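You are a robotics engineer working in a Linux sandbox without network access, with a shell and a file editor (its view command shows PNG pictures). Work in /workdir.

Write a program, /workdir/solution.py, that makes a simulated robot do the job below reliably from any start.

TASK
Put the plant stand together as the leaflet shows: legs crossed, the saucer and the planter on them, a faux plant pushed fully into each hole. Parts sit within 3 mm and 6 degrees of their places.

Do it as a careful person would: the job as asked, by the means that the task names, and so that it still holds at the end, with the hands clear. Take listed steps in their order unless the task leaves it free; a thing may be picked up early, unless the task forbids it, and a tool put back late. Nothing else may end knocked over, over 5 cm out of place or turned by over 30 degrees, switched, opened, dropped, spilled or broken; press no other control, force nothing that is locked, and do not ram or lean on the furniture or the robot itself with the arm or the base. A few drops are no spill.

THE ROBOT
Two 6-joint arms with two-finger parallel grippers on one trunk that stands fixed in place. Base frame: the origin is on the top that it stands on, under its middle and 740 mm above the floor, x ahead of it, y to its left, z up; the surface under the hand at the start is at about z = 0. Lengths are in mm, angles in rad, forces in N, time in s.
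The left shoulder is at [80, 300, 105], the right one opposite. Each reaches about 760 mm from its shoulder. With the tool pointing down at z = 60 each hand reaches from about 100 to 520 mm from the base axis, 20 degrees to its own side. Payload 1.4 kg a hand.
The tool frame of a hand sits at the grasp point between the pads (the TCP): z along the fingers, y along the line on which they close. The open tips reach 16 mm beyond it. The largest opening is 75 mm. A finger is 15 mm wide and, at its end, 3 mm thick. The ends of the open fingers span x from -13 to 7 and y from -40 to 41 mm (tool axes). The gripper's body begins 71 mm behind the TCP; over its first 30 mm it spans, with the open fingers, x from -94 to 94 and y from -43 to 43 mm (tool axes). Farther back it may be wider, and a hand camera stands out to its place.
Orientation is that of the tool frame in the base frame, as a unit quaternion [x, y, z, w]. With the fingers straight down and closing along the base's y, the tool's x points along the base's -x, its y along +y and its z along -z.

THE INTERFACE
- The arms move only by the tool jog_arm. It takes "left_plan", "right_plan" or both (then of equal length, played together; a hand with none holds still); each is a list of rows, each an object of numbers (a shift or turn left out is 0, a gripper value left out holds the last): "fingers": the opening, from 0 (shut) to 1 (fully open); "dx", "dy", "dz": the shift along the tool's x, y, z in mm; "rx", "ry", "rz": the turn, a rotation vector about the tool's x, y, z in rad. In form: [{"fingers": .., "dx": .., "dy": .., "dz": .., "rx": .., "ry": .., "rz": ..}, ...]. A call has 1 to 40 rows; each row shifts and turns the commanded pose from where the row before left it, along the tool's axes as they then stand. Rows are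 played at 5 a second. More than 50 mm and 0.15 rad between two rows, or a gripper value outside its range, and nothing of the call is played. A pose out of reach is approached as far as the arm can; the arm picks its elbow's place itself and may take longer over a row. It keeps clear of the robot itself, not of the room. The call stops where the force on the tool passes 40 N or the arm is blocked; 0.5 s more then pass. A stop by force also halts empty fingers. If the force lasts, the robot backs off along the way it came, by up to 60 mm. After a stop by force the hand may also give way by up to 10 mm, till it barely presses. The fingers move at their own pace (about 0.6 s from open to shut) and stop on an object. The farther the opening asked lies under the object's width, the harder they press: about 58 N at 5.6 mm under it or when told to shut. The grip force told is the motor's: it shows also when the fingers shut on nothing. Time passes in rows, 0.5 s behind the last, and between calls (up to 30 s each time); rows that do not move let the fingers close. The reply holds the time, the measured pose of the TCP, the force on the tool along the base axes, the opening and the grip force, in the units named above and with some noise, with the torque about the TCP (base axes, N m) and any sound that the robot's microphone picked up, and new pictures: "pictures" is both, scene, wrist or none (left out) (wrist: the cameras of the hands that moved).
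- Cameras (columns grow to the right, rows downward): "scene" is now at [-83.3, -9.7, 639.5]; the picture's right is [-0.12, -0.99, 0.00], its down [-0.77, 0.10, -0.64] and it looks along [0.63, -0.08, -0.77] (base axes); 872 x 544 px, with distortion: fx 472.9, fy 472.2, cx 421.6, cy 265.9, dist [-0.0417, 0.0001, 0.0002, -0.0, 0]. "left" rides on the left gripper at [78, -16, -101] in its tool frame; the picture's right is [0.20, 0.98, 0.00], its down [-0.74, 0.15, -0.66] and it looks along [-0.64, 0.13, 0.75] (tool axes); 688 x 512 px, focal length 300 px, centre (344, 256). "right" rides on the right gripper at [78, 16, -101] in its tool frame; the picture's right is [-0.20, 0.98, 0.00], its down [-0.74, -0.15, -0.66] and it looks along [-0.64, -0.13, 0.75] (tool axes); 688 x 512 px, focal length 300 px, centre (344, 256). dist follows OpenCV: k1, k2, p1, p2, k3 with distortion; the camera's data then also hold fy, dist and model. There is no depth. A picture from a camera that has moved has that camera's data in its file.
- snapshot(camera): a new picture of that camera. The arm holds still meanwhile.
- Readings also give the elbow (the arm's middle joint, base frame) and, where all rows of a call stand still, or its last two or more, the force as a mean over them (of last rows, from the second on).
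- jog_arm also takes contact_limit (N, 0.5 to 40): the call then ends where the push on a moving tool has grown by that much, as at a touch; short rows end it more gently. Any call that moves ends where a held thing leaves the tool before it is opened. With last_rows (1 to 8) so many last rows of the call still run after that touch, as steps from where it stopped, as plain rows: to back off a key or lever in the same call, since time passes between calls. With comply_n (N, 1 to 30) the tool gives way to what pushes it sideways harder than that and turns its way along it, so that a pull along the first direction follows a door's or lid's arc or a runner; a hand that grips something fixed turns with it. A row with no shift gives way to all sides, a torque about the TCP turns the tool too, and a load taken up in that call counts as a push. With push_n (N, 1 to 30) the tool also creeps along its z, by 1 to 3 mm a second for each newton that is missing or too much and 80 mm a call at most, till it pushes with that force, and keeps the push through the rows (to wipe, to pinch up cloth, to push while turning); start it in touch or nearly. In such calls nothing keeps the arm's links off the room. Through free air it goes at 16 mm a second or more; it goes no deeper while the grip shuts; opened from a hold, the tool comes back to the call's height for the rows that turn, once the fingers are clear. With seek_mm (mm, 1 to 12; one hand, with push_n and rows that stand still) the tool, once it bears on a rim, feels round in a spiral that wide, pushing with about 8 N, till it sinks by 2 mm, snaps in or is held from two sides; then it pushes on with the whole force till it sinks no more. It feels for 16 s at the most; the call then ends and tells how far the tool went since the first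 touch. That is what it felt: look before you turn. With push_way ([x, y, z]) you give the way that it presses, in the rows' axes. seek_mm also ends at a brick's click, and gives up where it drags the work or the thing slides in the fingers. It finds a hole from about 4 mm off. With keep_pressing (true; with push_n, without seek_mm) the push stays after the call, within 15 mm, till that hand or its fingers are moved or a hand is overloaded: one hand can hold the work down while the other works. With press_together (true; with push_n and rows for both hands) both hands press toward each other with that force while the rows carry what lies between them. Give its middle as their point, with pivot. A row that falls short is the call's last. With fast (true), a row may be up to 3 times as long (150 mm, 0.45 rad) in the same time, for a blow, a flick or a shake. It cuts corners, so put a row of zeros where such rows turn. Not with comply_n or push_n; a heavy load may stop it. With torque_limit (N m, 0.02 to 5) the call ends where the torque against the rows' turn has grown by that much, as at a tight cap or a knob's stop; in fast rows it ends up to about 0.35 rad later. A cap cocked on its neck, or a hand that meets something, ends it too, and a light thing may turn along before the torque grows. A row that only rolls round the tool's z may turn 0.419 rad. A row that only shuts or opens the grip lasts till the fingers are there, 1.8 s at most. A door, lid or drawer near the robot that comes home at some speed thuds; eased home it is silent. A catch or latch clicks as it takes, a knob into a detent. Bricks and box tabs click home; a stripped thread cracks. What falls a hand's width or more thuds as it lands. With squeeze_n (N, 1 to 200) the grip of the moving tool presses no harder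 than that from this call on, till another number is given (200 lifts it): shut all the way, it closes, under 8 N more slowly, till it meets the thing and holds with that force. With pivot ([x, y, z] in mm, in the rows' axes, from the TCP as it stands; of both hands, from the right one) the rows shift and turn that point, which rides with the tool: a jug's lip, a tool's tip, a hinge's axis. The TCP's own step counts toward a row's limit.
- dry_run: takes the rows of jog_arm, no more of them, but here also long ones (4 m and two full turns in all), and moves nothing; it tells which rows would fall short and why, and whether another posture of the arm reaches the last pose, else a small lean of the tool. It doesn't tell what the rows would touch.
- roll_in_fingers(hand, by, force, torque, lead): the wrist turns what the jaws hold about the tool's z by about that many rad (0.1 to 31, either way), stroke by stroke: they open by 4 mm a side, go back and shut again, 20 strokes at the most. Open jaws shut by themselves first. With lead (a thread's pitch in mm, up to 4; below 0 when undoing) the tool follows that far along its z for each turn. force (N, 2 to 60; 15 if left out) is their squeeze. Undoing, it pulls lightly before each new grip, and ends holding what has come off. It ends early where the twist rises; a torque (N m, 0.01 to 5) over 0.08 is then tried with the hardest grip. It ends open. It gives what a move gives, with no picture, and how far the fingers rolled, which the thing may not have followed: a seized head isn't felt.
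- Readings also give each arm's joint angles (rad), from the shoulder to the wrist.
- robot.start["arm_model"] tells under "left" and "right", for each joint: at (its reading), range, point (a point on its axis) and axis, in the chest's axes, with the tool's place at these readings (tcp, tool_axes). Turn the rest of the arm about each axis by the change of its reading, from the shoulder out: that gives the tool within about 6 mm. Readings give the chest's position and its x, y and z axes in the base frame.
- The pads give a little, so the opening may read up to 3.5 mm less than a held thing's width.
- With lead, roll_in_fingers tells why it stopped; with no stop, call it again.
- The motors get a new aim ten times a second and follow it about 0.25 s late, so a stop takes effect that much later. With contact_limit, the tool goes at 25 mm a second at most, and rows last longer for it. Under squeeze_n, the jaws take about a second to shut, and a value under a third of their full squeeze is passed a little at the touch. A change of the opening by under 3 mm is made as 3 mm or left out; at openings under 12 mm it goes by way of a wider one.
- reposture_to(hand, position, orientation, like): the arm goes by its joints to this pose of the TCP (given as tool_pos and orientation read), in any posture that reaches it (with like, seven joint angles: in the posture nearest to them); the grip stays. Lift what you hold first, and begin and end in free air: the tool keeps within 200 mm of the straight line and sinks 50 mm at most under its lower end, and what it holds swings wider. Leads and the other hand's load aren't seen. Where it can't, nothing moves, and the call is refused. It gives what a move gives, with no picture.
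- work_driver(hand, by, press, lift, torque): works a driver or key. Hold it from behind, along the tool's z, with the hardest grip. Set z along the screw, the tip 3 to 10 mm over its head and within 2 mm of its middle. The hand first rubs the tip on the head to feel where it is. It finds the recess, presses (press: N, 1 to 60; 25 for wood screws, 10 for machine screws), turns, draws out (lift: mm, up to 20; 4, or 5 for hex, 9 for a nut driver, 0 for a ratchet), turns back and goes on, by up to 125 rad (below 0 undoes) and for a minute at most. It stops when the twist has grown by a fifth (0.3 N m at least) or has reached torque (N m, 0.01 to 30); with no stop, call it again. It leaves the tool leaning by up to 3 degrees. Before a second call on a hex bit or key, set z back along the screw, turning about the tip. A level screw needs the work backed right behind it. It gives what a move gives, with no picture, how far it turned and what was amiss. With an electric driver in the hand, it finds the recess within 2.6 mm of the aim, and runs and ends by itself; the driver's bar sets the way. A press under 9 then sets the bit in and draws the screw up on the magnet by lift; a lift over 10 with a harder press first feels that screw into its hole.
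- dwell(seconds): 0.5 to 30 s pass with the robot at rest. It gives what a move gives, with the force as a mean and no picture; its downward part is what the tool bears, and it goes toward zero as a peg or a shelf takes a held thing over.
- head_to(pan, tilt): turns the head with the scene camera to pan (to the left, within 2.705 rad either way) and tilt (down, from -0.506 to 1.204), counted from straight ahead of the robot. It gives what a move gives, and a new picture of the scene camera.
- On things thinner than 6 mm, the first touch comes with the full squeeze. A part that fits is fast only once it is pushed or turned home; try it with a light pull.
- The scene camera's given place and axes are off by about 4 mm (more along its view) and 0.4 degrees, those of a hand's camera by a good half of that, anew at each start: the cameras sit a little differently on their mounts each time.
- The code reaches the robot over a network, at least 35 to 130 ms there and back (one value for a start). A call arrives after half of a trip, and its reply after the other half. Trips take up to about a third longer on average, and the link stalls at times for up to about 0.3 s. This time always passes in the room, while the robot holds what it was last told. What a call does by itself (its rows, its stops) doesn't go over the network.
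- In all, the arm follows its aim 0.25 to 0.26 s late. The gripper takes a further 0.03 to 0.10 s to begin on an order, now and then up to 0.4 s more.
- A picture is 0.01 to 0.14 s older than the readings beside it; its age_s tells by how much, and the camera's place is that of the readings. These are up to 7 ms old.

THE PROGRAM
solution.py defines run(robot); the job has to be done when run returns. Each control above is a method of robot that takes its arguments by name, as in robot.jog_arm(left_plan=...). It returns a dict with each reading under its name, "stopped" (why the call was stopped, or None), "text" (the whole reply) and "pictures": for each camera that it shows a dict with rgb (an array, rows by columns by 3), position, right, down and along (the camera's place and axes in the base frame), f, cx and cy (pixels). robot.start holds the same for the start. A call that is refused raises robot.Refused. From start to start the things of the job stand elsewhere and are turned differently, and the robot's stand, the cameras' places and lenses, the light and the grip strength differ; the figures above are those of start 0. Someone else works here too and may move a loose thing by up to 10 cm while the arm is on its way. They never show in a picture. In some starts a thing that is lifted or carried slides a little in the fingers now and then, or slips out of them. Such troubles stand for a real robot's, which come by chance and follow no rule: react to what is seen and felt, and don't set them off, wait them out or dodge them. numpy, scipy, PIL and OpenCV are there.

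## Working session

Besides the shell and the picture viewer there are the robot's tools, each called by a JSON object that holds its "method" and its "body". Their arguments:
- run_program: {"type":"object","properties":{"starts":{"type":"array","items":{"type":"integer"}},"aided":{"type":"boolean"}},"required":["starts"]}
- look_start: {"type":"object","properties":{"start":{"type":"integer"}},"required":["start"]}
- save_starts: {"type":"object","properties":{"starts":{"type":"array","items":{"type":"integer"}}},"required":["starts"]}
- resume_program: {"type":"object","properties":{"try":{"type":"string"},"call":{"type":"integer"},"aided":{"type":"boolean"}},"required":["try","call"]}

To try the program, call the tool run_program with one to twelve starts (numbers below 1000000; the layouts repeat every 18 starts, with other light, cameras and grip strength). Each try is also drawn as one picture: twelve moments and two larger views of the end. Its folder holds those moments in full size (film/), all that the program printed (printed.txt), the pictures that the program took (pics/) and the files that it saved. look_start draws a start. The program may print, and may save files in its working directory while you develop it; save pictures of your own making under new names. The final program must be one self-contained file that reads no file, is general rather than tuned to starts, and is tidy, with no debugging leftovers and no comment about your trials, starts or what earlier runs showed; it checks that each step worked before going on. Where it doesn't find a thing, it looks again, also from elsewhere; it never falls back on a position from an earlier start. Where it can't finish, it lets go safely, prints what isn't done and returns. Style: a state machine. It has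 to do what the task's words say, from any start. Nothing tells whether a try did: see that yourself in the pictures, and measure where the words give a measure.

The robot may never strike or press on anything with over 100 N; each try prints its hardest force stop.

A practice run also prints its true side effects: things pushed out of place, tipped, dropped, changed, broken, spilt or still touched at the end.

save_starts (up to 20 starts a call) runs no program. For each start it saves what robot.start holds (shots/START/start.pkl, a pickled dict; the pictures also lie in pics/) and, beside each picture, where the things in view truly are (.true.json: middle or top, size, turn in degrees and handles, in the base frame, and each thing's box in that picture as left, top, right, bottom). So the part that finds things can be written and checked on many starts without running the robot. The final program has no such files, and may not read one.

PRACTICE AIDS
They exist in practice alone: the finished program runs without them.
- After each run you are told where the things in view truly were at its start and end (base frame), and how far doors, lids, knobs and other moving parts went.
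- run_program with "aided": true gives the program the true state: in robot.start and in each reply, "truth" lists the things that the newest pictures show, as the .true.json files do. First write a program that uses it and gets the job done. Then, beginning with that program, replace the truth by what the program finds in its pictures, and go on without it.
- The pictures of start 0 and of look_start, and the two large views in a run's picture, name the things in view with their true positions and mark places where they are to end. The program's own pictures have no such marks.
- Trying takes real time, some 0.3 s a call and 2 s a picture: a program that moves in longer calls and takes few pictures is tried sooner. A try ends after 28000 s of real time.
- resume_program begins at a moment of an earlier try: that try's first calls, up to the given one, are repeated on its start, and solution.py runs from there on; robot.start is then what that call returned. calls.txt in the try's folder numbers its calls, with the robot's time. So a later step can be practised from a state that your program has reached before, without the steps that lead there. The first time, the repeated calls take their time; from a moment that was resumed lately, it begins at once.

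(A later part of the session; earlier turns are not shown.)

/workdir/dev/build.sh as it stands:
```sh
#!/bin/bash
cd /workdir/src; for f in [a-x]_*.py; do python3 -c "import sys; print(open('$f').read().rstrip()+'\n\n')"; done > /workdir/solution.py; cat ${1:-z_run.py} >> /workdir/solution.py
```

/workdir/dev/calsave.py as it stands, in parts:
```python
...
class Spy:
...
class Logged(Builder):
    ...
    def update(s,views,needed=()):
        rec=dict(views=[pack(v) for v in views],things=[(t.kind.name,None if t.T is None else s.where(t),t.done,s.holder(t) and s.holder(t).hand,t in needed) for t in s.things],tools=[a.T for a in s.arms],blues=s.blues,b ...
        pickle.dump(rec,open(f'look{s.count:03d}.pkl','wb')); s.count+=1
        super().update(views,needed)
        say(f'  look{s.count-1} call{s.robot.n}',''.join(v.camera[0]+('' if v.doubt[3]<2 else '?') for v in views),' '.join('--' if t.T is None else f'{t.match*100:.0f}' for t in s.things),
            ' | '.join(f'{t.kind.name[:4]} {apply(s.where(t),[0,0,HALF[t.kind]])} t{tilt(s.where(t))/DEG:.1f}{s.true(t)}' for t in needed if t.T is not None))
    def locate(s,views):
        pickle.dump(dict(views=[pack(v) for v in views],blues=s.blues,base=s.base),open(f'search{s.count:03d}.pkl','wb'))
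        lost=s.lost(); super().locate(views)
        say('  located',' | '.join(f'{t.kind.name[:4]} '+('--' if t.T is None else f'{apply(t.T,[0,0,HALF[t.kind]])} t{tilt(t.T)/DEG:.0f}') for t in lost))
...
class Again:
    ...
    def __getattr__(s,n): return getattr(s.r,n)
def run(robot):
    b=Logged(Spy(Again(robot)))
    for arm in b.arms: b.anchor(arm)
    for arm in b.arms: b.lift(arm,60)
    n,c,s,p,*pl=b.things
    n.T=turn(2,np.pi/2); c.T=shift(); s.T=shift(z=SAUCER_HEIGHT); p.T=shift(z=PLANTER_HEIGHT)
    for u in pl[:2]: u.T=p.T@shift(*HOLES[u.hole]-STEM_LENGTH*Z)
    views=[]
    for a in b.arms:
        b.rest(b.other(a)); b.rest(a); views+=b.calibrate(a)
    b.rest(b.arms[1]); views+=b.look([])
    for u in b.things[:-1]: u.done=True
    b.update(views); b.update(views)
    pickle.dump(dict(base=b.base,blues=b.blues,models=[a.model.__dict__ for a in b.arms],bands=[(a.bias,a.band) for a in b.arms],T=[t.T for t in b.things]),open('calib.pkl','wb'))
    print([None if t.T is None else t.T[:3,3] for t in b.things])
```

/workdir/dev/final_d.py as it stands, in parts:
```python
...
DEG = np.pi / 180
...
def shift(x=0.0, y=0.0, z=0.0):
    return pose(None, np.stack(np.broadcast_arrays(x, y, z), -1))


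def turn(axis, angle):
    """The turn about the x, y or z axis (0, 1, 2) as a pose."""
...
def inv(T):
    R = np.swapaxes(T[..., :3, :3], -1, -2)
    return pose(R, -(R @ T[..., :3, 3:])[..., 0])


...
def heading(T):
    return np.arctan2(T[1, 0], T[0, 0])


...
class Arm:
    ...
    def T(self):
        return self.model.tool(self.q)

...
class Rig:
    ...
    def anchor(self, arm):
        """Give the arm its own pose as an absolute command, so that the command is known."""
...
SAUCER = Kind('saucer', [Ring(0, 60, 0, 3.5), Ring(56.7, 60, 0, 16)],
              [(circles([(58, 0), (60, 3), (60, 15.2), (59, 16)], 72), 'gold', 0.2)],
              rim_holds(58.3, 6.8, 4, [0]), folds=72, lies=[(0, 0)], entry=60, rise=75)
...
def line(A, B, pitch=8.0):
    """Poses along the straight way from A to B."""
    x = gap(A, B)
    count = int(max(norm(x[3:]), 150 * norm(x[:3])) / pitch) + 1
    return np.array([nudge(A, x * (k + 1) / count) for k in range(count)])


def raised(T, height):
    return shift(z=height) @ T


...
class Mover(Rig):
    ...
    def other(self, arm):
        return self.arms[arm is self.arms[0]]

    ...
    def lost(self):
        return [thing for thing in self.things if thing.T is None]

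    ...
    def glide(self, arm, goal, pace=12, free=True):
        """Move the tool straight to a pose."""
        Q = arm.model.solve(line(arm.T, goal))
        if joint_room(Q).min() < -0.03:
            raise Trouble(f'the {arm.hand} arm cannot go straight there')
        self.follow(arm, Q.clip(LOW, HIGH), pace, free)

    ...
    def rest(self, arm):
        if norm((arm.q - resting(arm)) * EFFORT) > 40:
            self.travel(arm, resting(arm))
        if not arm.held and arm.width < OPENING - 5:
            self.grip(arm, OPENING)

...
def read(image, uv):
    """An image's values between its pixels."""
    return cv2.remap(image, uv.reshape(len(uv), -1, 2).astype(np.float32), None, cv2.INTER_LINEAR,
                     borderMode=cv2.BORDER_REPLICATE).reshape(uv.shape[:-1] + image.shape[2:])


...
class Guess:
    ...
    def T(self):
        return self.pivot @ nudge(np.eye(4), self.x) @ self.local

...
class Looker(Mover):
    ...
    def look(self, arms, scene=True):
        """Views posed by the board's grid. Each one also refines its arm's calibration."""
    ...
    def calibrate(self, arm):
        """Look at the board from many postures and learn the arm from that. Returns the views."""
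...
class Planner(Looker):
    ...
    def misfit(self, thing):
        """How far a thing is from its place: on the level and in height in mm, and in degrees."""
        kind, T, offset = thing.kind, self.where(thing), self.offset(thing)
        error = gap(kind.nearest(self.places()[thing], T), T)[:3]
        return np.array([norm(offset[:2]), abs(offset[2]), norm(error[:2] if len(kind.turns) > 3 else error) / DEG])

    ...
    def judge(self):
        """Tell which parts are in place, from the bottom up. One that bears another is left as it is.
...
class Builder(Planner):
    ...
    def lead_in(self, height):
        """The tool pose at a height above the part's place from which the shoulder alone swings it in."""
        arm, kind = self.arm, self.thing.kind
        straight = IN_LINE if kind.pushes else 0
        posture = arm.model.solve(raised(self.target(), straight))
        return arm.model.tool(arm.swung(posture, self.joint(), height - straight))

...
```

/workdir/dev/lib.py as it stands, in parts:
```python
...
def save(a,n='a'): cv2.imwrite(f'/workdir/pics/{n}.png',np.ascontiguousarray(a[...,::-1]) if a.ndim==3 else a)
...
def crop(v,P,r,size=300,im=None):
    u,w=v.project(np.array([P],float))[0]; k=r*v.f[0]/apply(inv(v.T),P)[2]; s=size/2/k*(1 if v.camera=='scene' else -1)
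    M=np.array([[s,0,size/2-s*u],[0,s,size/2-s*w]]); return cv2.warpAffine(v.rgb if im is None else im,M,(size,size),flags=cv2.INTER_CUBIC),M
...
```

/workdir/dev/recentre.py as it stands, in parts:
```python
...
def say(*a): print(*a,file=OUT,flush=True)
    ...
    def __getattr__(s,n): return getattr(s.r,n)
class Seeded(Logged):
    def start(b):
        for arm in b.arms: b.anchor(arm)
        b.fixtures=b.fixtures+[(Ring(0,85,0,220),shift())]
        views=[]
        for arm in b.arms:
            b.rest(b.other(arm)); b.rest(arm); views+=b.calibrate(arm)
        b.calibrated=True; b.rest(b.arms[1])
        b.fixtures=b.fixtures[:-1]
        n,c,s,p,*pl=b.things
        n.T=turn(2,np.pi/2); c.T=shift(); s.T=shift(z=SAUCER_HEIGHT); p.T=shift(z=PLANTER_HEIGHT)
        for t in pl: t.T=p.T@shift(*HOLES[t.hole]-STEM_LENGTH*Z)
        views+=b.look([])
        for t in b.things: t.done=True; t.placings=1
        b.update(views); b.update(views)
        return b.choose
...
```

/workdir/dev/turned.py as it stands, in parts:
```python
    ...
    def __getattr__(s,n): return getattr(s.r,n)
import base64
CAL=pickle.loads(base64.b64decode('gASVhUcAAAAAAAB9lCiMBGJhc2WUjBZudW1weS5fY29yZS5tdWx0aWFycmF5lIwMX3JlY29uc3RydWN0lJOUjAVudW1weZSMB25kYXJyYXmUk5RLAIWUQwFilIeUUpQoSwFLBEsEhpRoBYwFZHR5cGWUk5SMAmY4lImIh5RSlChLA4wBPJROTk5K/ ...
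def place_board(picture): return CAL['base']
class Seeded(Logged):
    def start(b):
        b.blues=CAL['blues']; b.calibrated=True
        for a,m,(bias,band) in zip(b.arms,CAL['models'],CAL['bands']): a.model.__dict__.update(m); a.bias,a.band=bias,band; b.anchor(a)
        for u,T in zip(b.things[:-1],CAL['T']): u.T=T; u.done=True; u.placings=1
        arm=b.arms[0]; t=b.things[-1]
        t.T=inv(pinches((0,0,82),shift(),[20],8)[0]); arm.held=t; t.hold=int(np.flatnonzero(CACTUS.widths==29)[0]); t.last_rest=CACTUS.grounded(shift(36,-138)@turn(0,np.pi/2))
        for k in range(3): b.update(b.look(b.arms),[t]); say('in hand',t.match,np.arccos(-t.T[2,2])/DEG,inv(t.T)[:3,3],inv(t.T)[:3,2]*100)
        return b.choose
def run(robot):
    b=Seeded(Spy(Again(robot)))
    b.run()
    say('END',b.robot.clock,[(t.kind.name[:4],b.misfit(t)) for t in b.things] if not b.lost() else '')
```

View /workdir/runs/044_start138/film.png

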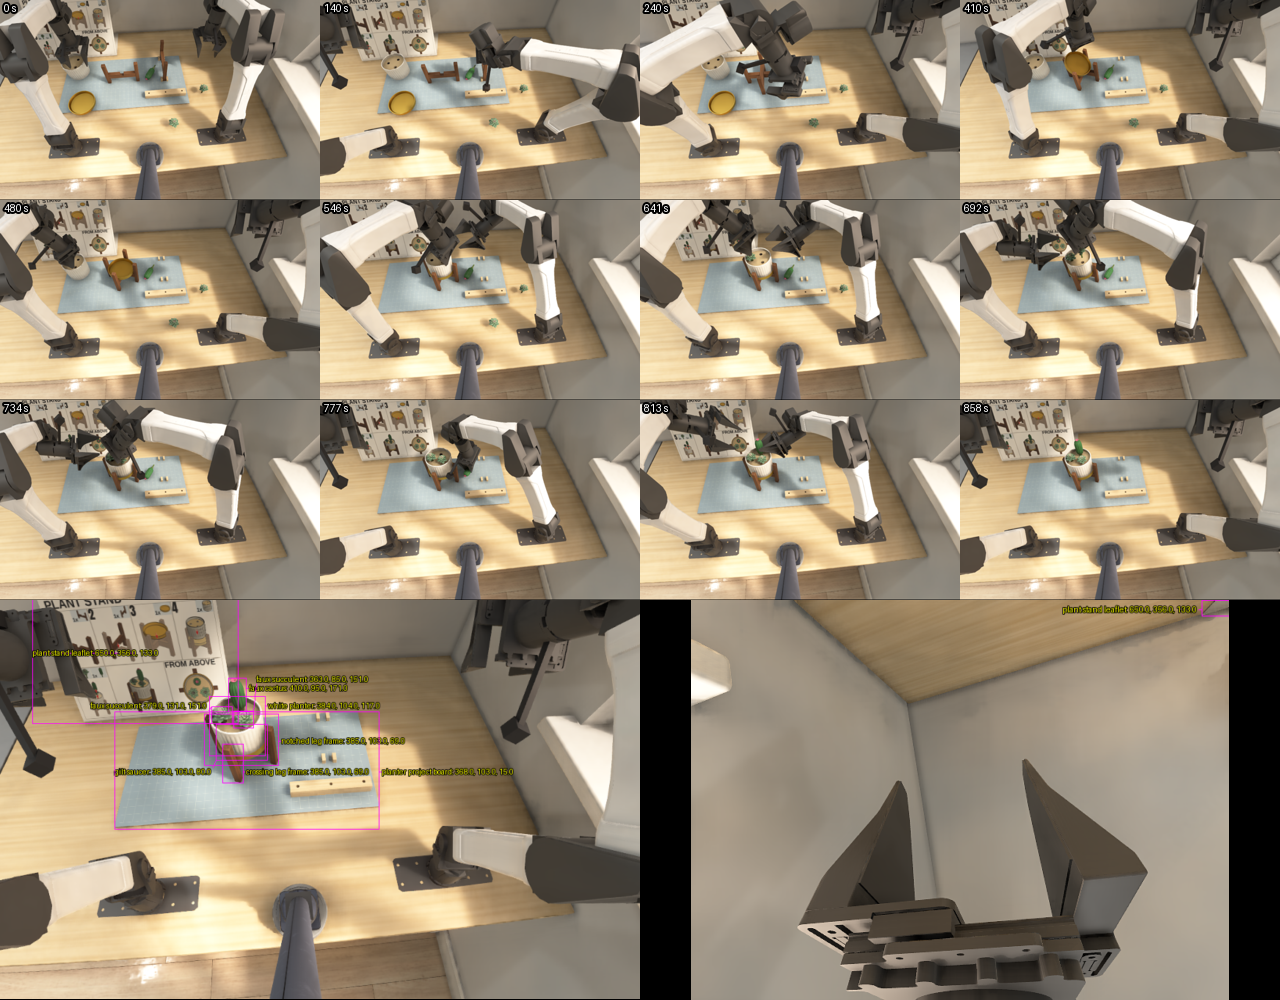

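```bash
cd /workdir/runs; for s in 133 134 138 139; do echo "== $s"; grep -n dwell 044_start$s/calls.txt | tr '\n' ';'; echo; done; ls 044_start138/pics | grep png | tr '\n' ' '
```

```text
== 133
135:135 305.3 s dwell;278:278 605.2 s dwell;437:437 930.5 s dwell;
== 134
279:279 596.4 s dwell;305:305 662.5 s dwell;307:307 666.0 s dwell;309:309 668.4 s dwell;347:347 745.1 s dwell;
== 138
143:143 324.1 s dwell;
== 139
179:179 387.7 s dwell;219:219 499.8 s dwell;293:293 678.1 s dwell;
000_left.png 000_right.png 000_scene.png 010_left.png 013_left.png 016_left.png 018_left.png 021_left.png 024_left.png 026_left.png 029_left.png 033_right.png 036_right.png 039_right.png 042_right.png 044_right.png 047_right.png 049_right.png 052_scene.png 056_right.png 057_scene.png 059_right.png 060_scene.png 067_right.png 068_scene.png 072_left.png 072_right.png 073_scene.png 075_left.png 075_right.png 076_scene.png 081_left.png 081_right.png 082_scene.png 086_left.png 086_right.png 087_scene.png 090_left.png 090_right.png 091_scene.png 094_left.png 094_right.png 095_scene.png 101_left.png 101_right.png 102_scene.png 106_left.png 106_right.png 108_scene.png 114_left.png 116_left.png 119_left.png 120_scene.png 123_right.png 126_right.png 128_scene.png 131_left.png 132_scene.png 134_left.png 135_scene.png 142_left.png 143_scene.png 147_left.png 147_right.png 148_scene.png 150_left.png 150_right.png 151_scene.png 160_left.png 160_right.png 161_scene.png 171_left.png 174_left.png 177_left.png 178_scene.png 181_right.png 183_right.png 186_right.png 187_scene.png 189_scene.png 192_left.png 193_scene.png 195_left.png 196_scene.png 202_left.png 203_scene.png 206_left.png 206_right.png 207_scene.png 209_left.png 209_right.png 210_scene.png 215_left.png 215_right.png 216_scene.png 219_left.png 219_right.png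 220_scene.png 224_left.png 224_right.png 225_scene.png 229_left.png 230_scene.png 232_left.png 233_scene.png 244_left.png 245_scene.png 249_left.png 249_right.png 250_scene.png 252_left.png 252_right.png 253_scene.png 258_left.png 258_right.png 259_scene.png 262_left.png 262_right.png 263_scene.png 265_left.png 265_right.png 266_scene.png 270_left.png 270_right.png 271_scene.png 273_left.png 273_right.png 274_scene.png 278_left.png 278_right.png 279_scene.png 283_left.png 284_scene.png 286_left.png 287_scene.png 295_left.png 296_scene.png 300_left.png 300_right.png 301_scene.png 303_left.png 303_right.png 304_scene.png 310_left.png 310_right.png 311_scene.png 318_left.png 318_right.png 319_scene.png 323_left.png 323_right.png 324_scene.png 329_right.png 330_scene.png 332_right.png 333_scene.png 341_right.png 342_scene.png 346_left.png 346_right.png 347_scene.png 349_left.png 349_right.png 350_scene.png 358_left.png 358_right.png 359_scene.png 372_left.png 372_right.png 373_scene.png 383_left.png 383_right.png 384_scene.png 388_left.png 388_right.png 389_scene.png 393_right.png 394_scene.png 396_right.png 397_scene.png 403_right.png 404_scene.png 407_left.png 407_right.png 408_scene.png 410_left.png 410_right.png 411_scene.png 414_left.png 414_right.png 415_scene.png 422_left.png 422_right.png 423_scene.png 435_left.png 435_right.png 436_scene.png 446_left.png 446_right.png 447_scene.png 451_left.png 451_right.png 452_scene.png 
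```

View /workdir/start0/pics/000_scene.png

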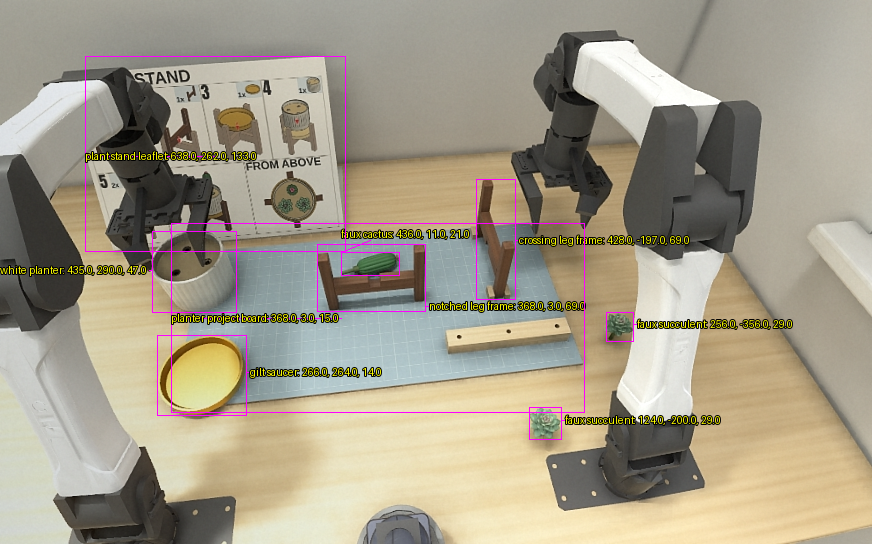

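```bash
cd /workdir/runs/044_start138; sed -n '122,150p' calls.txt | tr '\n' ';'
cat > /workdir/dev/sheet.py <<'EOF'
import sys
from PIL import Image, ImageDraw
d,out=sys.argv[1],sys.argv[2]; names=sys.argv[3:]
W,H=600,420; C=3
S=Image.new('RGB',(W*C,H*((len(names)+C-1)//C)))
for i,n in enumerate(names):
    im=Image.open(f'{d}/pics/{n}.png').convert('RGB').resize((W,H)); ImageDraw.Draw(im).text((4,4),n,fill=(255,0,0)); S.paste(im,(i%C*W,i//C*H))
S.save(out)
EOF
python /workdir/dev/sheet.py . /tmp/s138.png 142_left 147_left 147_right 150_left 150_right 151_scene 160_left 160_right 161_scene 171_left 178_scene 189_scene
```

```text
122 286.9 s jog_arm;123 286.9 s snapshot;124 289.5 s jog_arm;125 294.1 s jog_arm;126 301.2 s jog_arm;127 301.9 s jog_arm;128 302.0 s snapshot;129 306.8 s jog_arm;130 307.6 s jog_arm;131 307.7 s snapshot;132 310.1 s jog_arm;133 311.5 s jog_arm;134 312.8 s jog_arm;135 314.2 s jog_arm;136 315.5 s jog_arm;137 316.5 s jog_arm;138 317.4 s jog_arm;139 318.4 s jog_arm;140 319.1 s jog_arm;141 319.2 s snapshot;142 322.6 s jog_arm;143 324.1 s dwell;144 327.3 s jog_arm;145 328.1 s reposture_to;146 331.8 s jog_arm;147 334.4 s jog_arm;148 340.6 s jog_arm;149 345.1 s jog_arm;150 345.9 s jog_arm;
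```

View /tmp/s138.png

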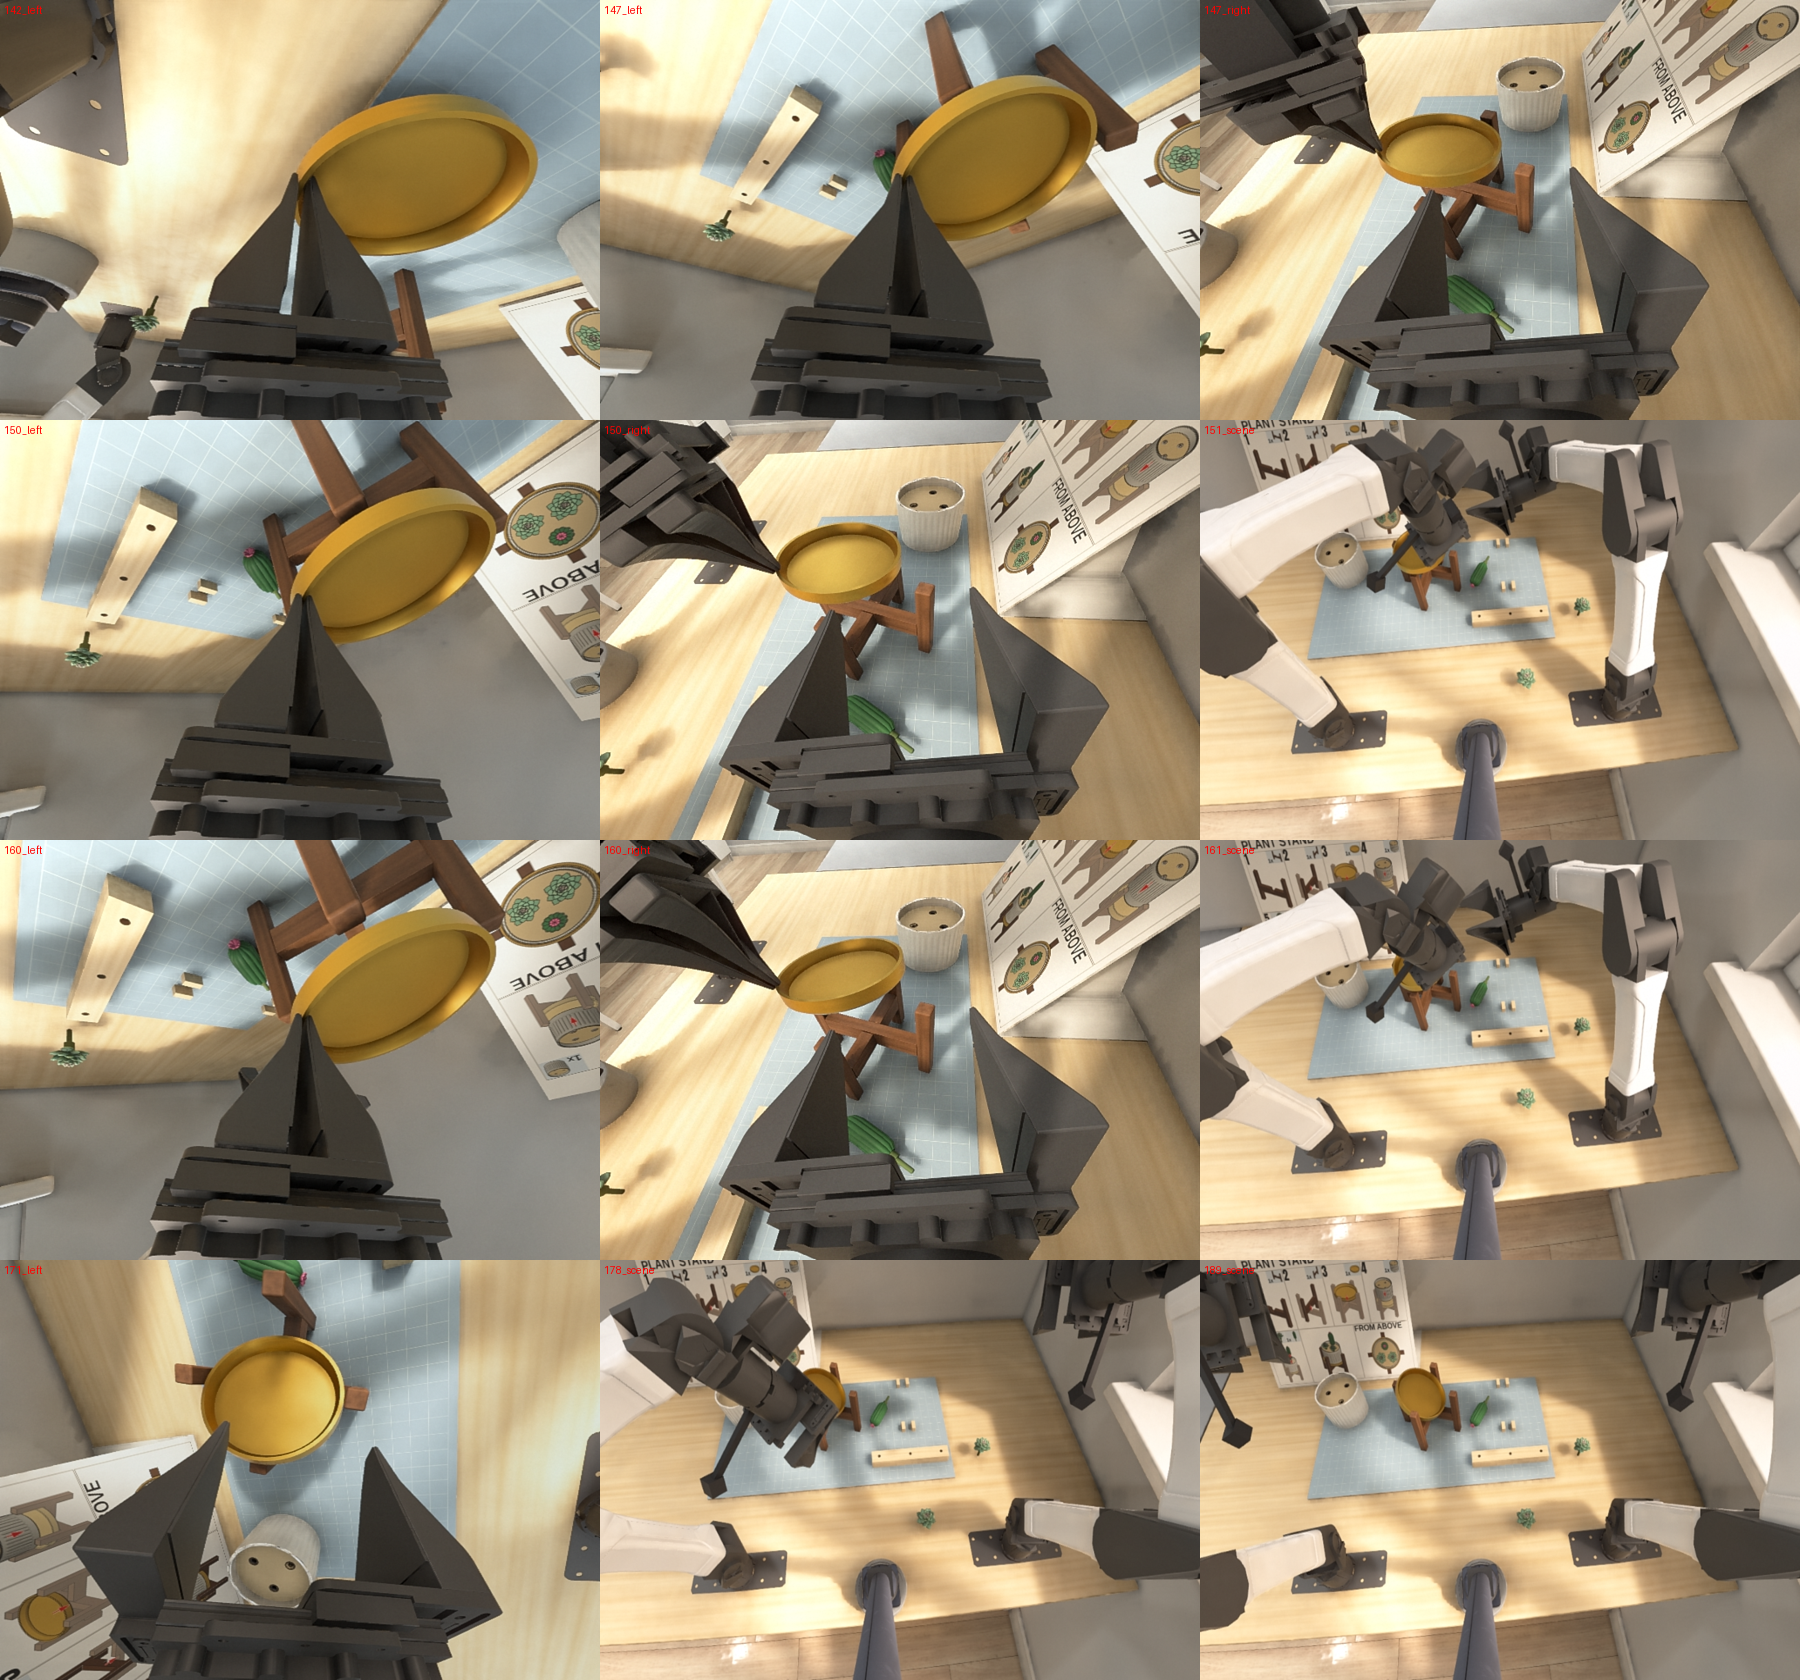

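```bash
cd /workdir/runs/044_start138; sed -n '58,121p' calls.txt | tr '\n' ';' | sed 's/ s / /g; s/jog_arm/j/g'; python /workdir/dev/sheet.py . /tmp/s138.png 073_scene 082_scene 086_left 086_right 090_left 094_left 094_right 101_left 101_right 106_left 106_right 128_scene
```

```text
58 168.7 j;59 169.4 j;60 169.5 snapshot;61 171.7 j;62 173.1 j;63 174.1 j;64 175.5 j;65 176.2 j;66 176.3 snapshot;67 178.5 j;68 179.8 j;69 180.8 j;70 181.6 j;71 181.6 snapshot;72 183.8 j;73 185.2 j;74 185.9 j;75 186.0 snapshot;76 189.6 j;77 191.9 j;78 192.7 j;79 192.7 snapshot;80 195.8 j;81 196.9 j;82 198.1 j;83 199.0 j;84 200.3 j;85 201.1 j;86 201.2 snapshot;87 204.5 j;88 207.0 j;89 211.2 j;90 211.9 j;91 212.0 snapshot;92 216.7 j;93 221.8 j;94 224.3 j;95 228.9 j;96 229.7 j;97 233.5 j;98 234.2 j;99 238.9 j;100 239.6 j;101 239.7 snapshot;102 245.1 j;103 248.4 j;104 249.2 j;105 252.7 j;106 253.5 j;107 258.3 j;108 258.4 snapshot;109 266.0 j;110 270.3 j;111 271.1 j;112 271.1 snapshot;113 273.6 j;114 274.4 j;115 274.4 snapshot;116 276.4 j;117 277.7 j;118 279.9 j;119 281.2 j;120 283.6 j;121 286.1 j;
```

View /tmp/s138.png

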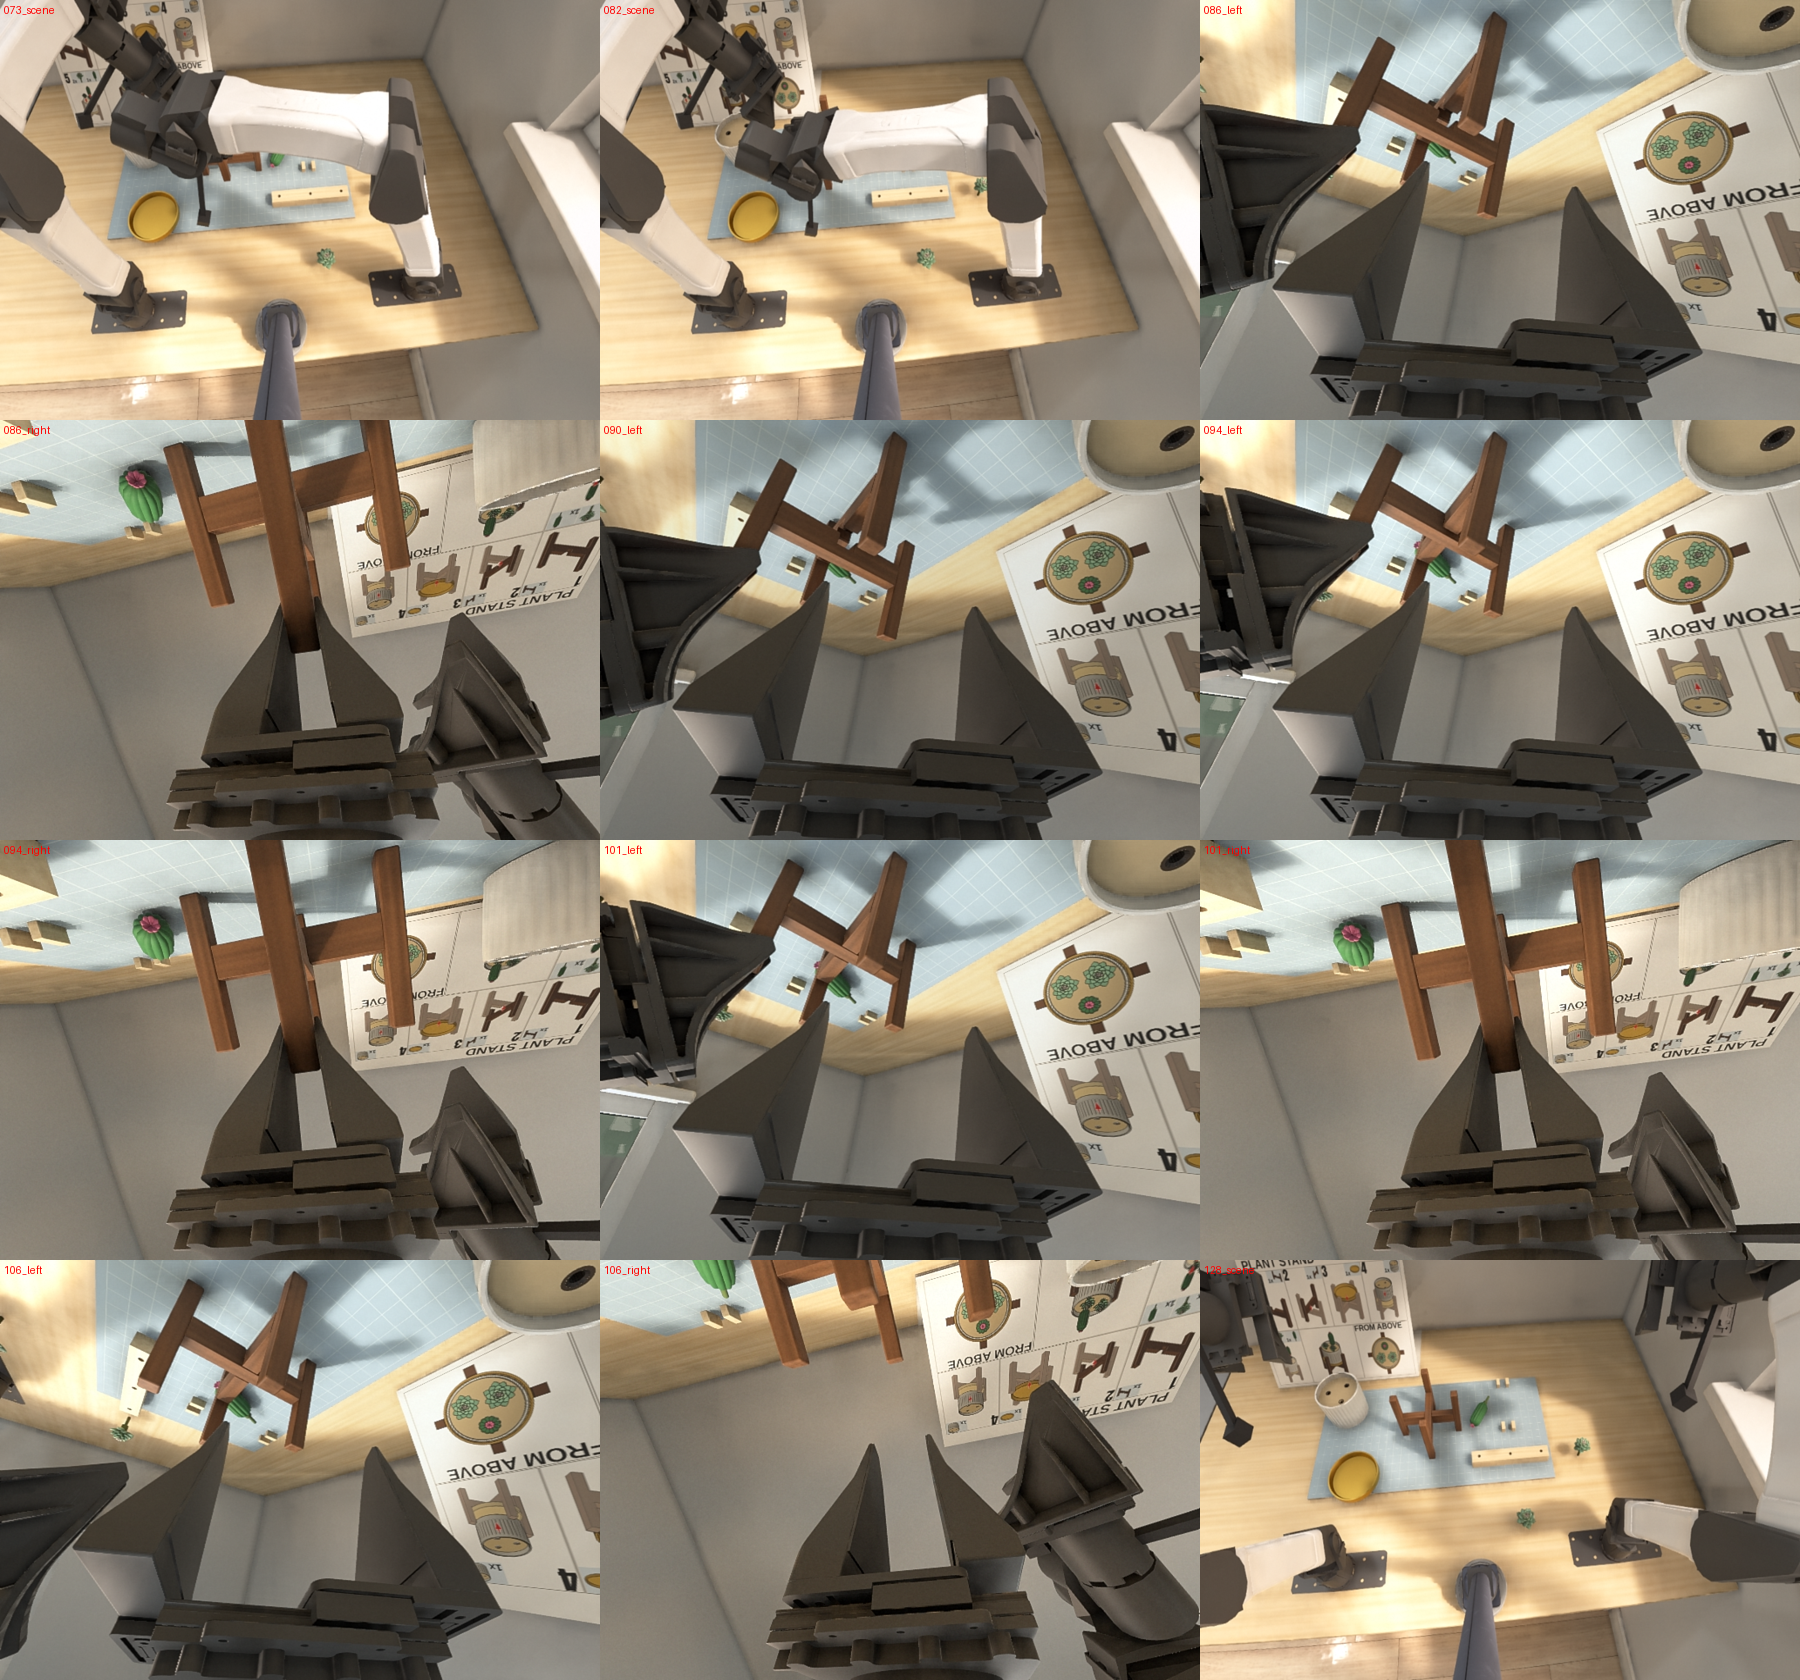

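```bash
cd /workdir/runs/044_start138; python - <<'EOF'
from PIL import Image, ImageDraw
names='128 132 135 143 148 151 161 178 189 193 203 207 210 216 220 225 230 245'.split()
S=Image.new('RGB',(300*6,300*3))
for i,n in enumerate(names):
    im=Image.open(f'pics/{n}_scene.png').convert('RGB').crop((255,115,415,275)).resize((300,300),Image.BICUBIC); d=ImageDraw.Draw(im); d.text((4,4),n,fill=(255,0,0))
    d.line((150,0,150,300),fill=(255,255,0)); d.line((0,200,300,200),fill=(255,255,0))
    S.paste(im,(i%6*300,i//6*300))
S.save('/tmp/s138.png')
EOF
```

```text
(no output)
```

View /tmp/s138.png

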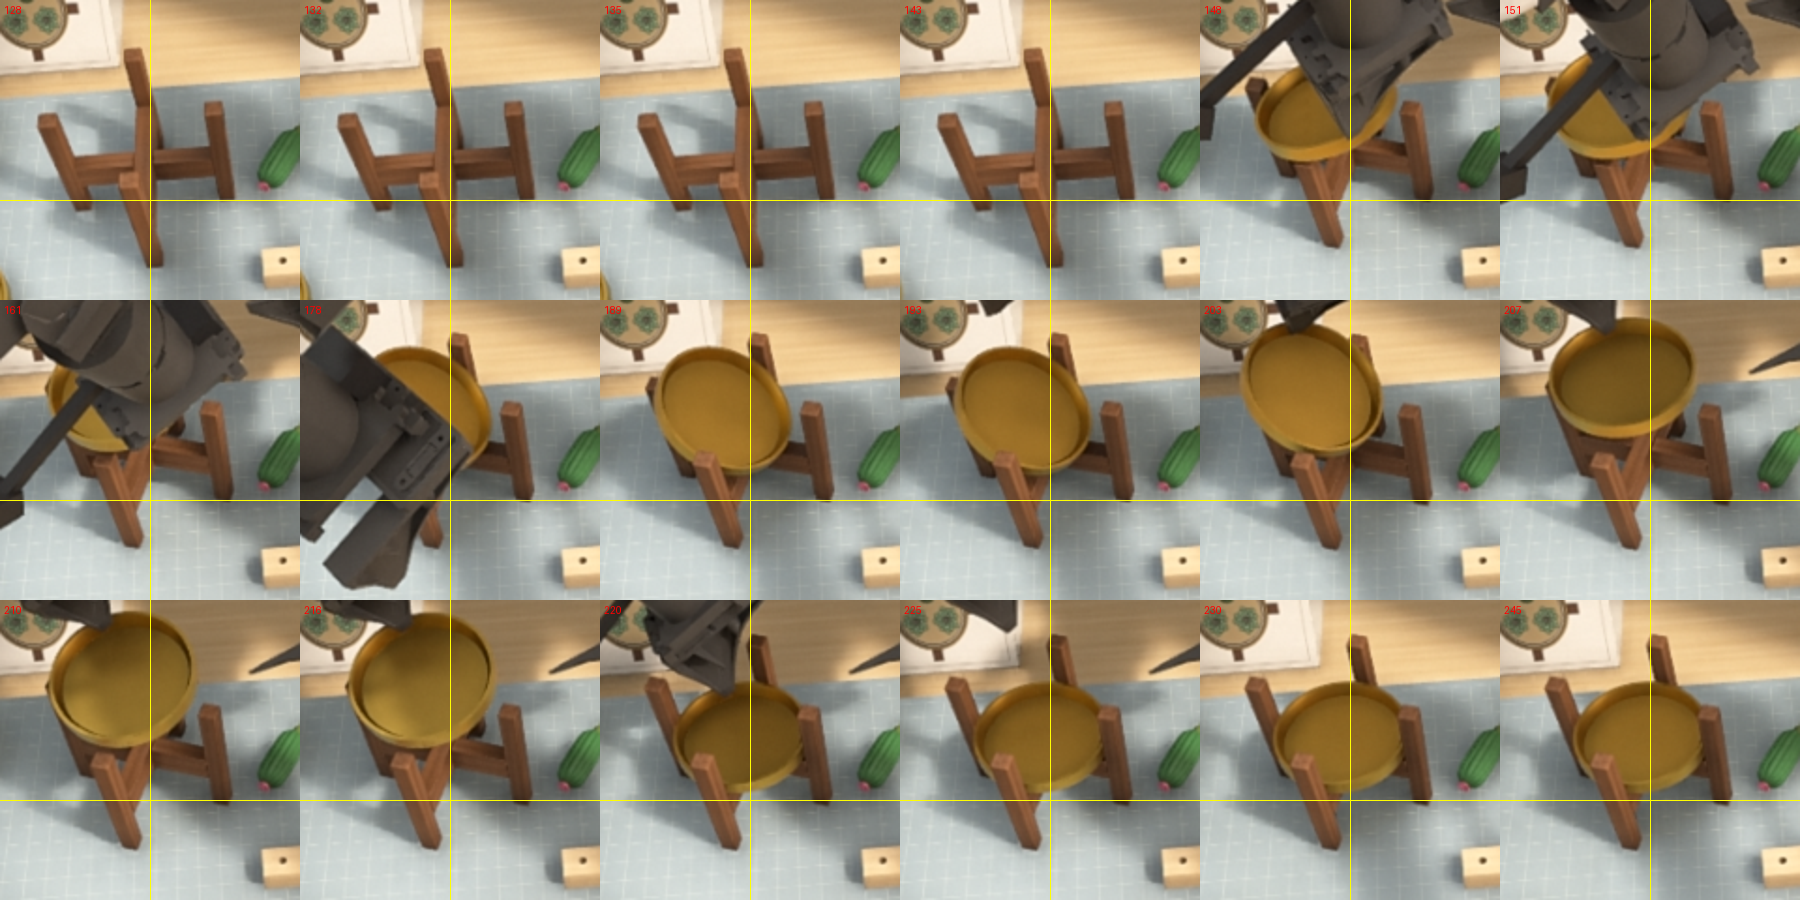

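```bash
cd /workdir/dev; python - <<'EOF'
s=open('recentre.py').read()
s=s[:s.index('class Seeded')]+'''def run(robot):
    b=Logged(Spy(Again(robot)))
    for arm in b.arms: b.anchor(arm)
    n,c,s,p,*pl=b.things
    n.T=turn(2,np.pi/2); c.T=shift()
    views=[]
    for a in b.arms:
        b.rest(b.other(a)); b.rest(a); views+=b.calibrate(a)
    b.rest(b.arms[1]); views+=b.look([])
    n.done=c.done=True
    b.update(views); b.locate(views); b.update(views)
    pickle.dump(dict(base=b.base,blues=b.blues,models=[a.model.__dict__ for a in b.arms],bands=[(a.bias,a.band) for a in b.arms],T=[t.T for t in b.things]),open('calib.pkl','wb'))
    print([None if t.T is None else t.T[:3,3] for t in b.things])
'''
open('calsave.py','w').write(s)
EOF
./build.sh ../dev/calsave.py
```

```text
(no output)
```

{"method": "resume_program", "body": {"try": "044_start138", "call": 108}}

```text
start 138: the program ran to its end; ended at 369 s after 38 calls; force stops 0; side effects: none; picture: runs/045_start138/film.png
truly, at the start (base frame, mm): crossing leg frame middle [428.0, -97.0, 69.0], turned 0.0 degrees; gilt saucer middle [259.0, 291.0, 14.0], turned 15.0 degrees; white planter middle [448.0, 335.0, 47.0], turned 113.0 degrees; faux cactus middle [404.0, -35.0, 21.0], turned -121.0 degrees; faux succulent middle [271.0, -267.0, 29.0], turned 58.0 degrees; faux succulent middle [119.0, -106.0, 29.0], turned 144.0 degrees; notched leg frame middle [368.0, 103.0, 69.0], turned -90.0 degrees; planter project board middle [368.0, 103.0, 15.0], turned -90.0 degrees; plant stand leaflet middle [650.0, 356.0, 133.0], turned -90.0 degrees
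truly, at the end (base frame, mm): crossing leg frame middle [367.0, 103.0, 69.0], turned 0.0 degrees; gilt saucer middle [259.0, 291.0, 14.0], turned 16.0 degrees; white planter middle [448.0, 335.0, 47.0], turned 113.0 degrees; faux cactus middle [408.0, -29.0, 21.0], turned -121.0 degrees; faux succulent middle [271.0, -267.0, 29.0], turned 58.0 degrees; faux succulent middle [119.0, -106.0, 29.0], turned 144.0 degrees; notched leg frame middle [367.0, 103.0, 69.0], turned -90.0 degrees; planter project board middle [368.0, 103.0, 15.0], turned -90.0 degrees; plant stand leaflet middle [650.0, 356.0, 133.0], turned -90.0 degrees
[array([ 0.1,  0.3, -0.1]), array([-0.3,  0.1, -0.3]), array([-109. ,  188.2,    0.1]), array([ 80.7, 232.4,  -0.7]), array([-248.9, -208.5,   -5. ]), array([ -96.9, -367.8,   -5.8]), array([  81.7, -156.6,   14.1])]
```

```bash
cd /workdir/dev; python - <<'EOF'
import base64
blob=base64.b64encode(open('/workdir/runs/045_start138/calib.pkl','rb').read()).decode()
s=open('recentre.py').read()
s=s[:s.index('class Seeded')]+'''import base64
CAL=pickle.loads(base64.b64decode(%r))
def place_board(picture): return CAL['base']
class Seeded(Logged):
    def start(b):
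        b.blues=CAL['blues']; b.calibrated=True
        for a,m,(bias,band) in zip(b.arms,CAL['models'],CAL['bands']): a.model.__dict__.update(m); a.bias,a.band=bias,band; b.anchor(a)
        for u,T in zip(b.things,CAL['T']): u.T=T
        for u in b.things[:2]: u.done=True; u.placings=1
        arm=b.arms[0]; t=b.things[2]; t.last_rest=t.T
        tools=t.T@SAUCER.turns@SAUCER.grasps[:,None]; far=(((tools-raised(arm.T,-25))*[50,50,50,1])**2).sum((2,3))
        t.hold,spin=np.unravel_index(far.argmin(),far.shape); say('hold',t.hold,spin,far.min()**.5)
        t.T=inv(SAUCER.turns[spin]@SAUCER.grasps[t.hold]); arm.held=t
        return b.choose
    def choose(b):
        b.judge()
        return b.finish if b.things[2].done else super().choose()
def run(robot):
    b=Seeded(Spy(Again(robot)))
    b.run()
    say('END',b.robot.clock,[(t.kind.name[:4],b.misfit(t)) for t in b.things[:3]] if not b.lost() else '')
'''%blob
open('slid.py','w').write(s)
EOF
./build.sh ../dev/slid.py
```

```text
(no output)
```

{"method": "resume_program", "body": {"try": "044_start138", "call": 121}}

```text
start 138: the program ran to its end; ended at 350 s after 34 calls; force stops 0; side effects: none; picture: runs/046_start138/film.png
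truly, at the start (base frame, mm): crossing leg frame middle [428.0, -97.0, 69.0], turned 0.0 degrees; gilt saucer middle [259.0, 291.0, 14.0], turned 15.0 degrees; white planter middle [448.0, 335.0, 47.0], turned 113.0 degrees; faux cactus middle [404.0, -35.0, 21.0], turned -121.0 degrees; faux succulent middle [271.0, -267.0, 29.0], turned 58.0 degrees; faux succulent middle [119.0, -106.0, 29.0], turned 144.0 degrees; notched leg frame middle [368.0, 103.0, 69.0], turned -90.0 degrees; planter project board middle [368.0, 103.0, 15.0], turned -90.0 degrees; plant stand leaflet middle [650.0, 356.0, 133.0], turned -90.0 degrees
truly, at the end (base frame, mm): crossing leg frame middle [367.0, 103.0, 69.0], turned 0.0 degrees; gilt saucer middle [367.0, 103.0, 80.0], turned 33.0 degrees; white planter middle [448.0, 335.0, 47.0], turned 113.0 degrees; faux cactus middle [408.0, -29.0, 21.0], turned -121.0 degrees; faux succulent middle [271.0, -267.0, 29.0], turned 58.0 degrees; faux succulent middle [119.0, -106.0, 29.0], turned 144.0 degrees; notched leg frame middle [368.0, 103.0, 69.0], turned -90.0 degrees; planter project board middle [368.0, 103.0, 15.0], turned -90.0 degrees; plant stand leaflet middle [650.0, 356.0, 133.0], turned -90.0 degrees
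Not in place: planter, succulent, succulent, cactus
```

```bash
cd /workdir/runs; cut -c1-200 046_start138/log.txt
```

```text
hold 3 38 3.801788654161167
choose 289s call2
decide 289s call2 sauc l w5.9 
  look0 call4 ls 74 0 79 64 88 63 0 sauc [-113.   188.7   28.4] t3.4
carry 290s call4 sauc l w5.9 
  look1 call9 lrs 86 86 89 66 83 75 78 sauc [ -0.4  -1.2 150.3] t3.8 | cros [-0.   0.  62.5] t0.1
align 310s call10 sauc l w5.9 [ 6.1 76.3 12.6]
  look2 call12 lrs 87 85 88 69 80 79 78 sauc [ -4.3   4.3 150. ] t12.6 | cros [-0.3 -0.1 62.8] t0.1
  settle [-0.  -0.4 -0.5  1.2 -2.  -1.1] 6 [ 0.3 -0.6 -0.9 -0.3 -0.2 -0.5]
  look3 call20 lrs 86 85 88 71 80 79 78 sauc [ -2.9   2.  149.5] t12.7 | cros [-0.2  0.3 62.8] t0.1
lower 320s call20 sauc l w5.9 [ 3.2 75.4 12.7]
seat 327s call22 sauc l w5.9 [1.2 0.3 0.8]
  look4 call24 lrs 79 88 85 70 80 82 75 sauc [-1.  -0.1 74.3] t0.1 | cros [-0.3  0.1 62.7] t0.2
release 328s call24 sauc l w5.9 [0.8 0.2 0.1]
  look5 call29 lrs 89 88 83 71 80 75 77 sauc [-1.  -0.2 74.5] t0.1 | cros [-0.2  0.2 62.6] t0.1
finish 337s call29 sauc l w21.8 
END 350.4 [('notc', array([0.3, 0.3, 0.1])), ('cros', array([0.1, 0.1, 0.4])), ('sauc', array([0.9, 0.4, 0.1]))]
```

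```bash
cd /workdir/dev; python - <<'EOF'
s=open('slid.py').read()
i=s.index('        tools=t.T@SAUCER'); j=s.index('    def choose(b):')
s=s[:i]+'''        t.hold=3; t.T=inv(SAUCER.turns[38]@SAUCER.grasps[3]); arm.held=t; b.arm,b.thing=arm,t
        return b.rest_of_carry
    def rest_of_carry(b):
        b.height=1.15*SAUCER.entry+6
        b.inspect()
        b.glide(b.arm,b.lead_in(b.height+7))
        return b.align
    def inspect(b):
        try: super().inspect()
        finally: say('    frames',*[None if t.T is None else (t.T[:2,3],round(heading(t.T)/DEG),t.done) for t in b.things[:2]])
'''+s[j:]
open('pushed.py','w').write(s)
EOF
./build.sh ../dev/pushed.py; grep -n "^MATCH\|FAINT =\|ROUNDS =" ../src/*.py
```

```text
../src/h_find.py:5:MATCH, FAINT = 0.48, 0.38
../src/h_find.py:6:ROUNDS = ((20, 14, 10, 7), (8, 6, 4, 3), (4, 3, 2, 1))
```

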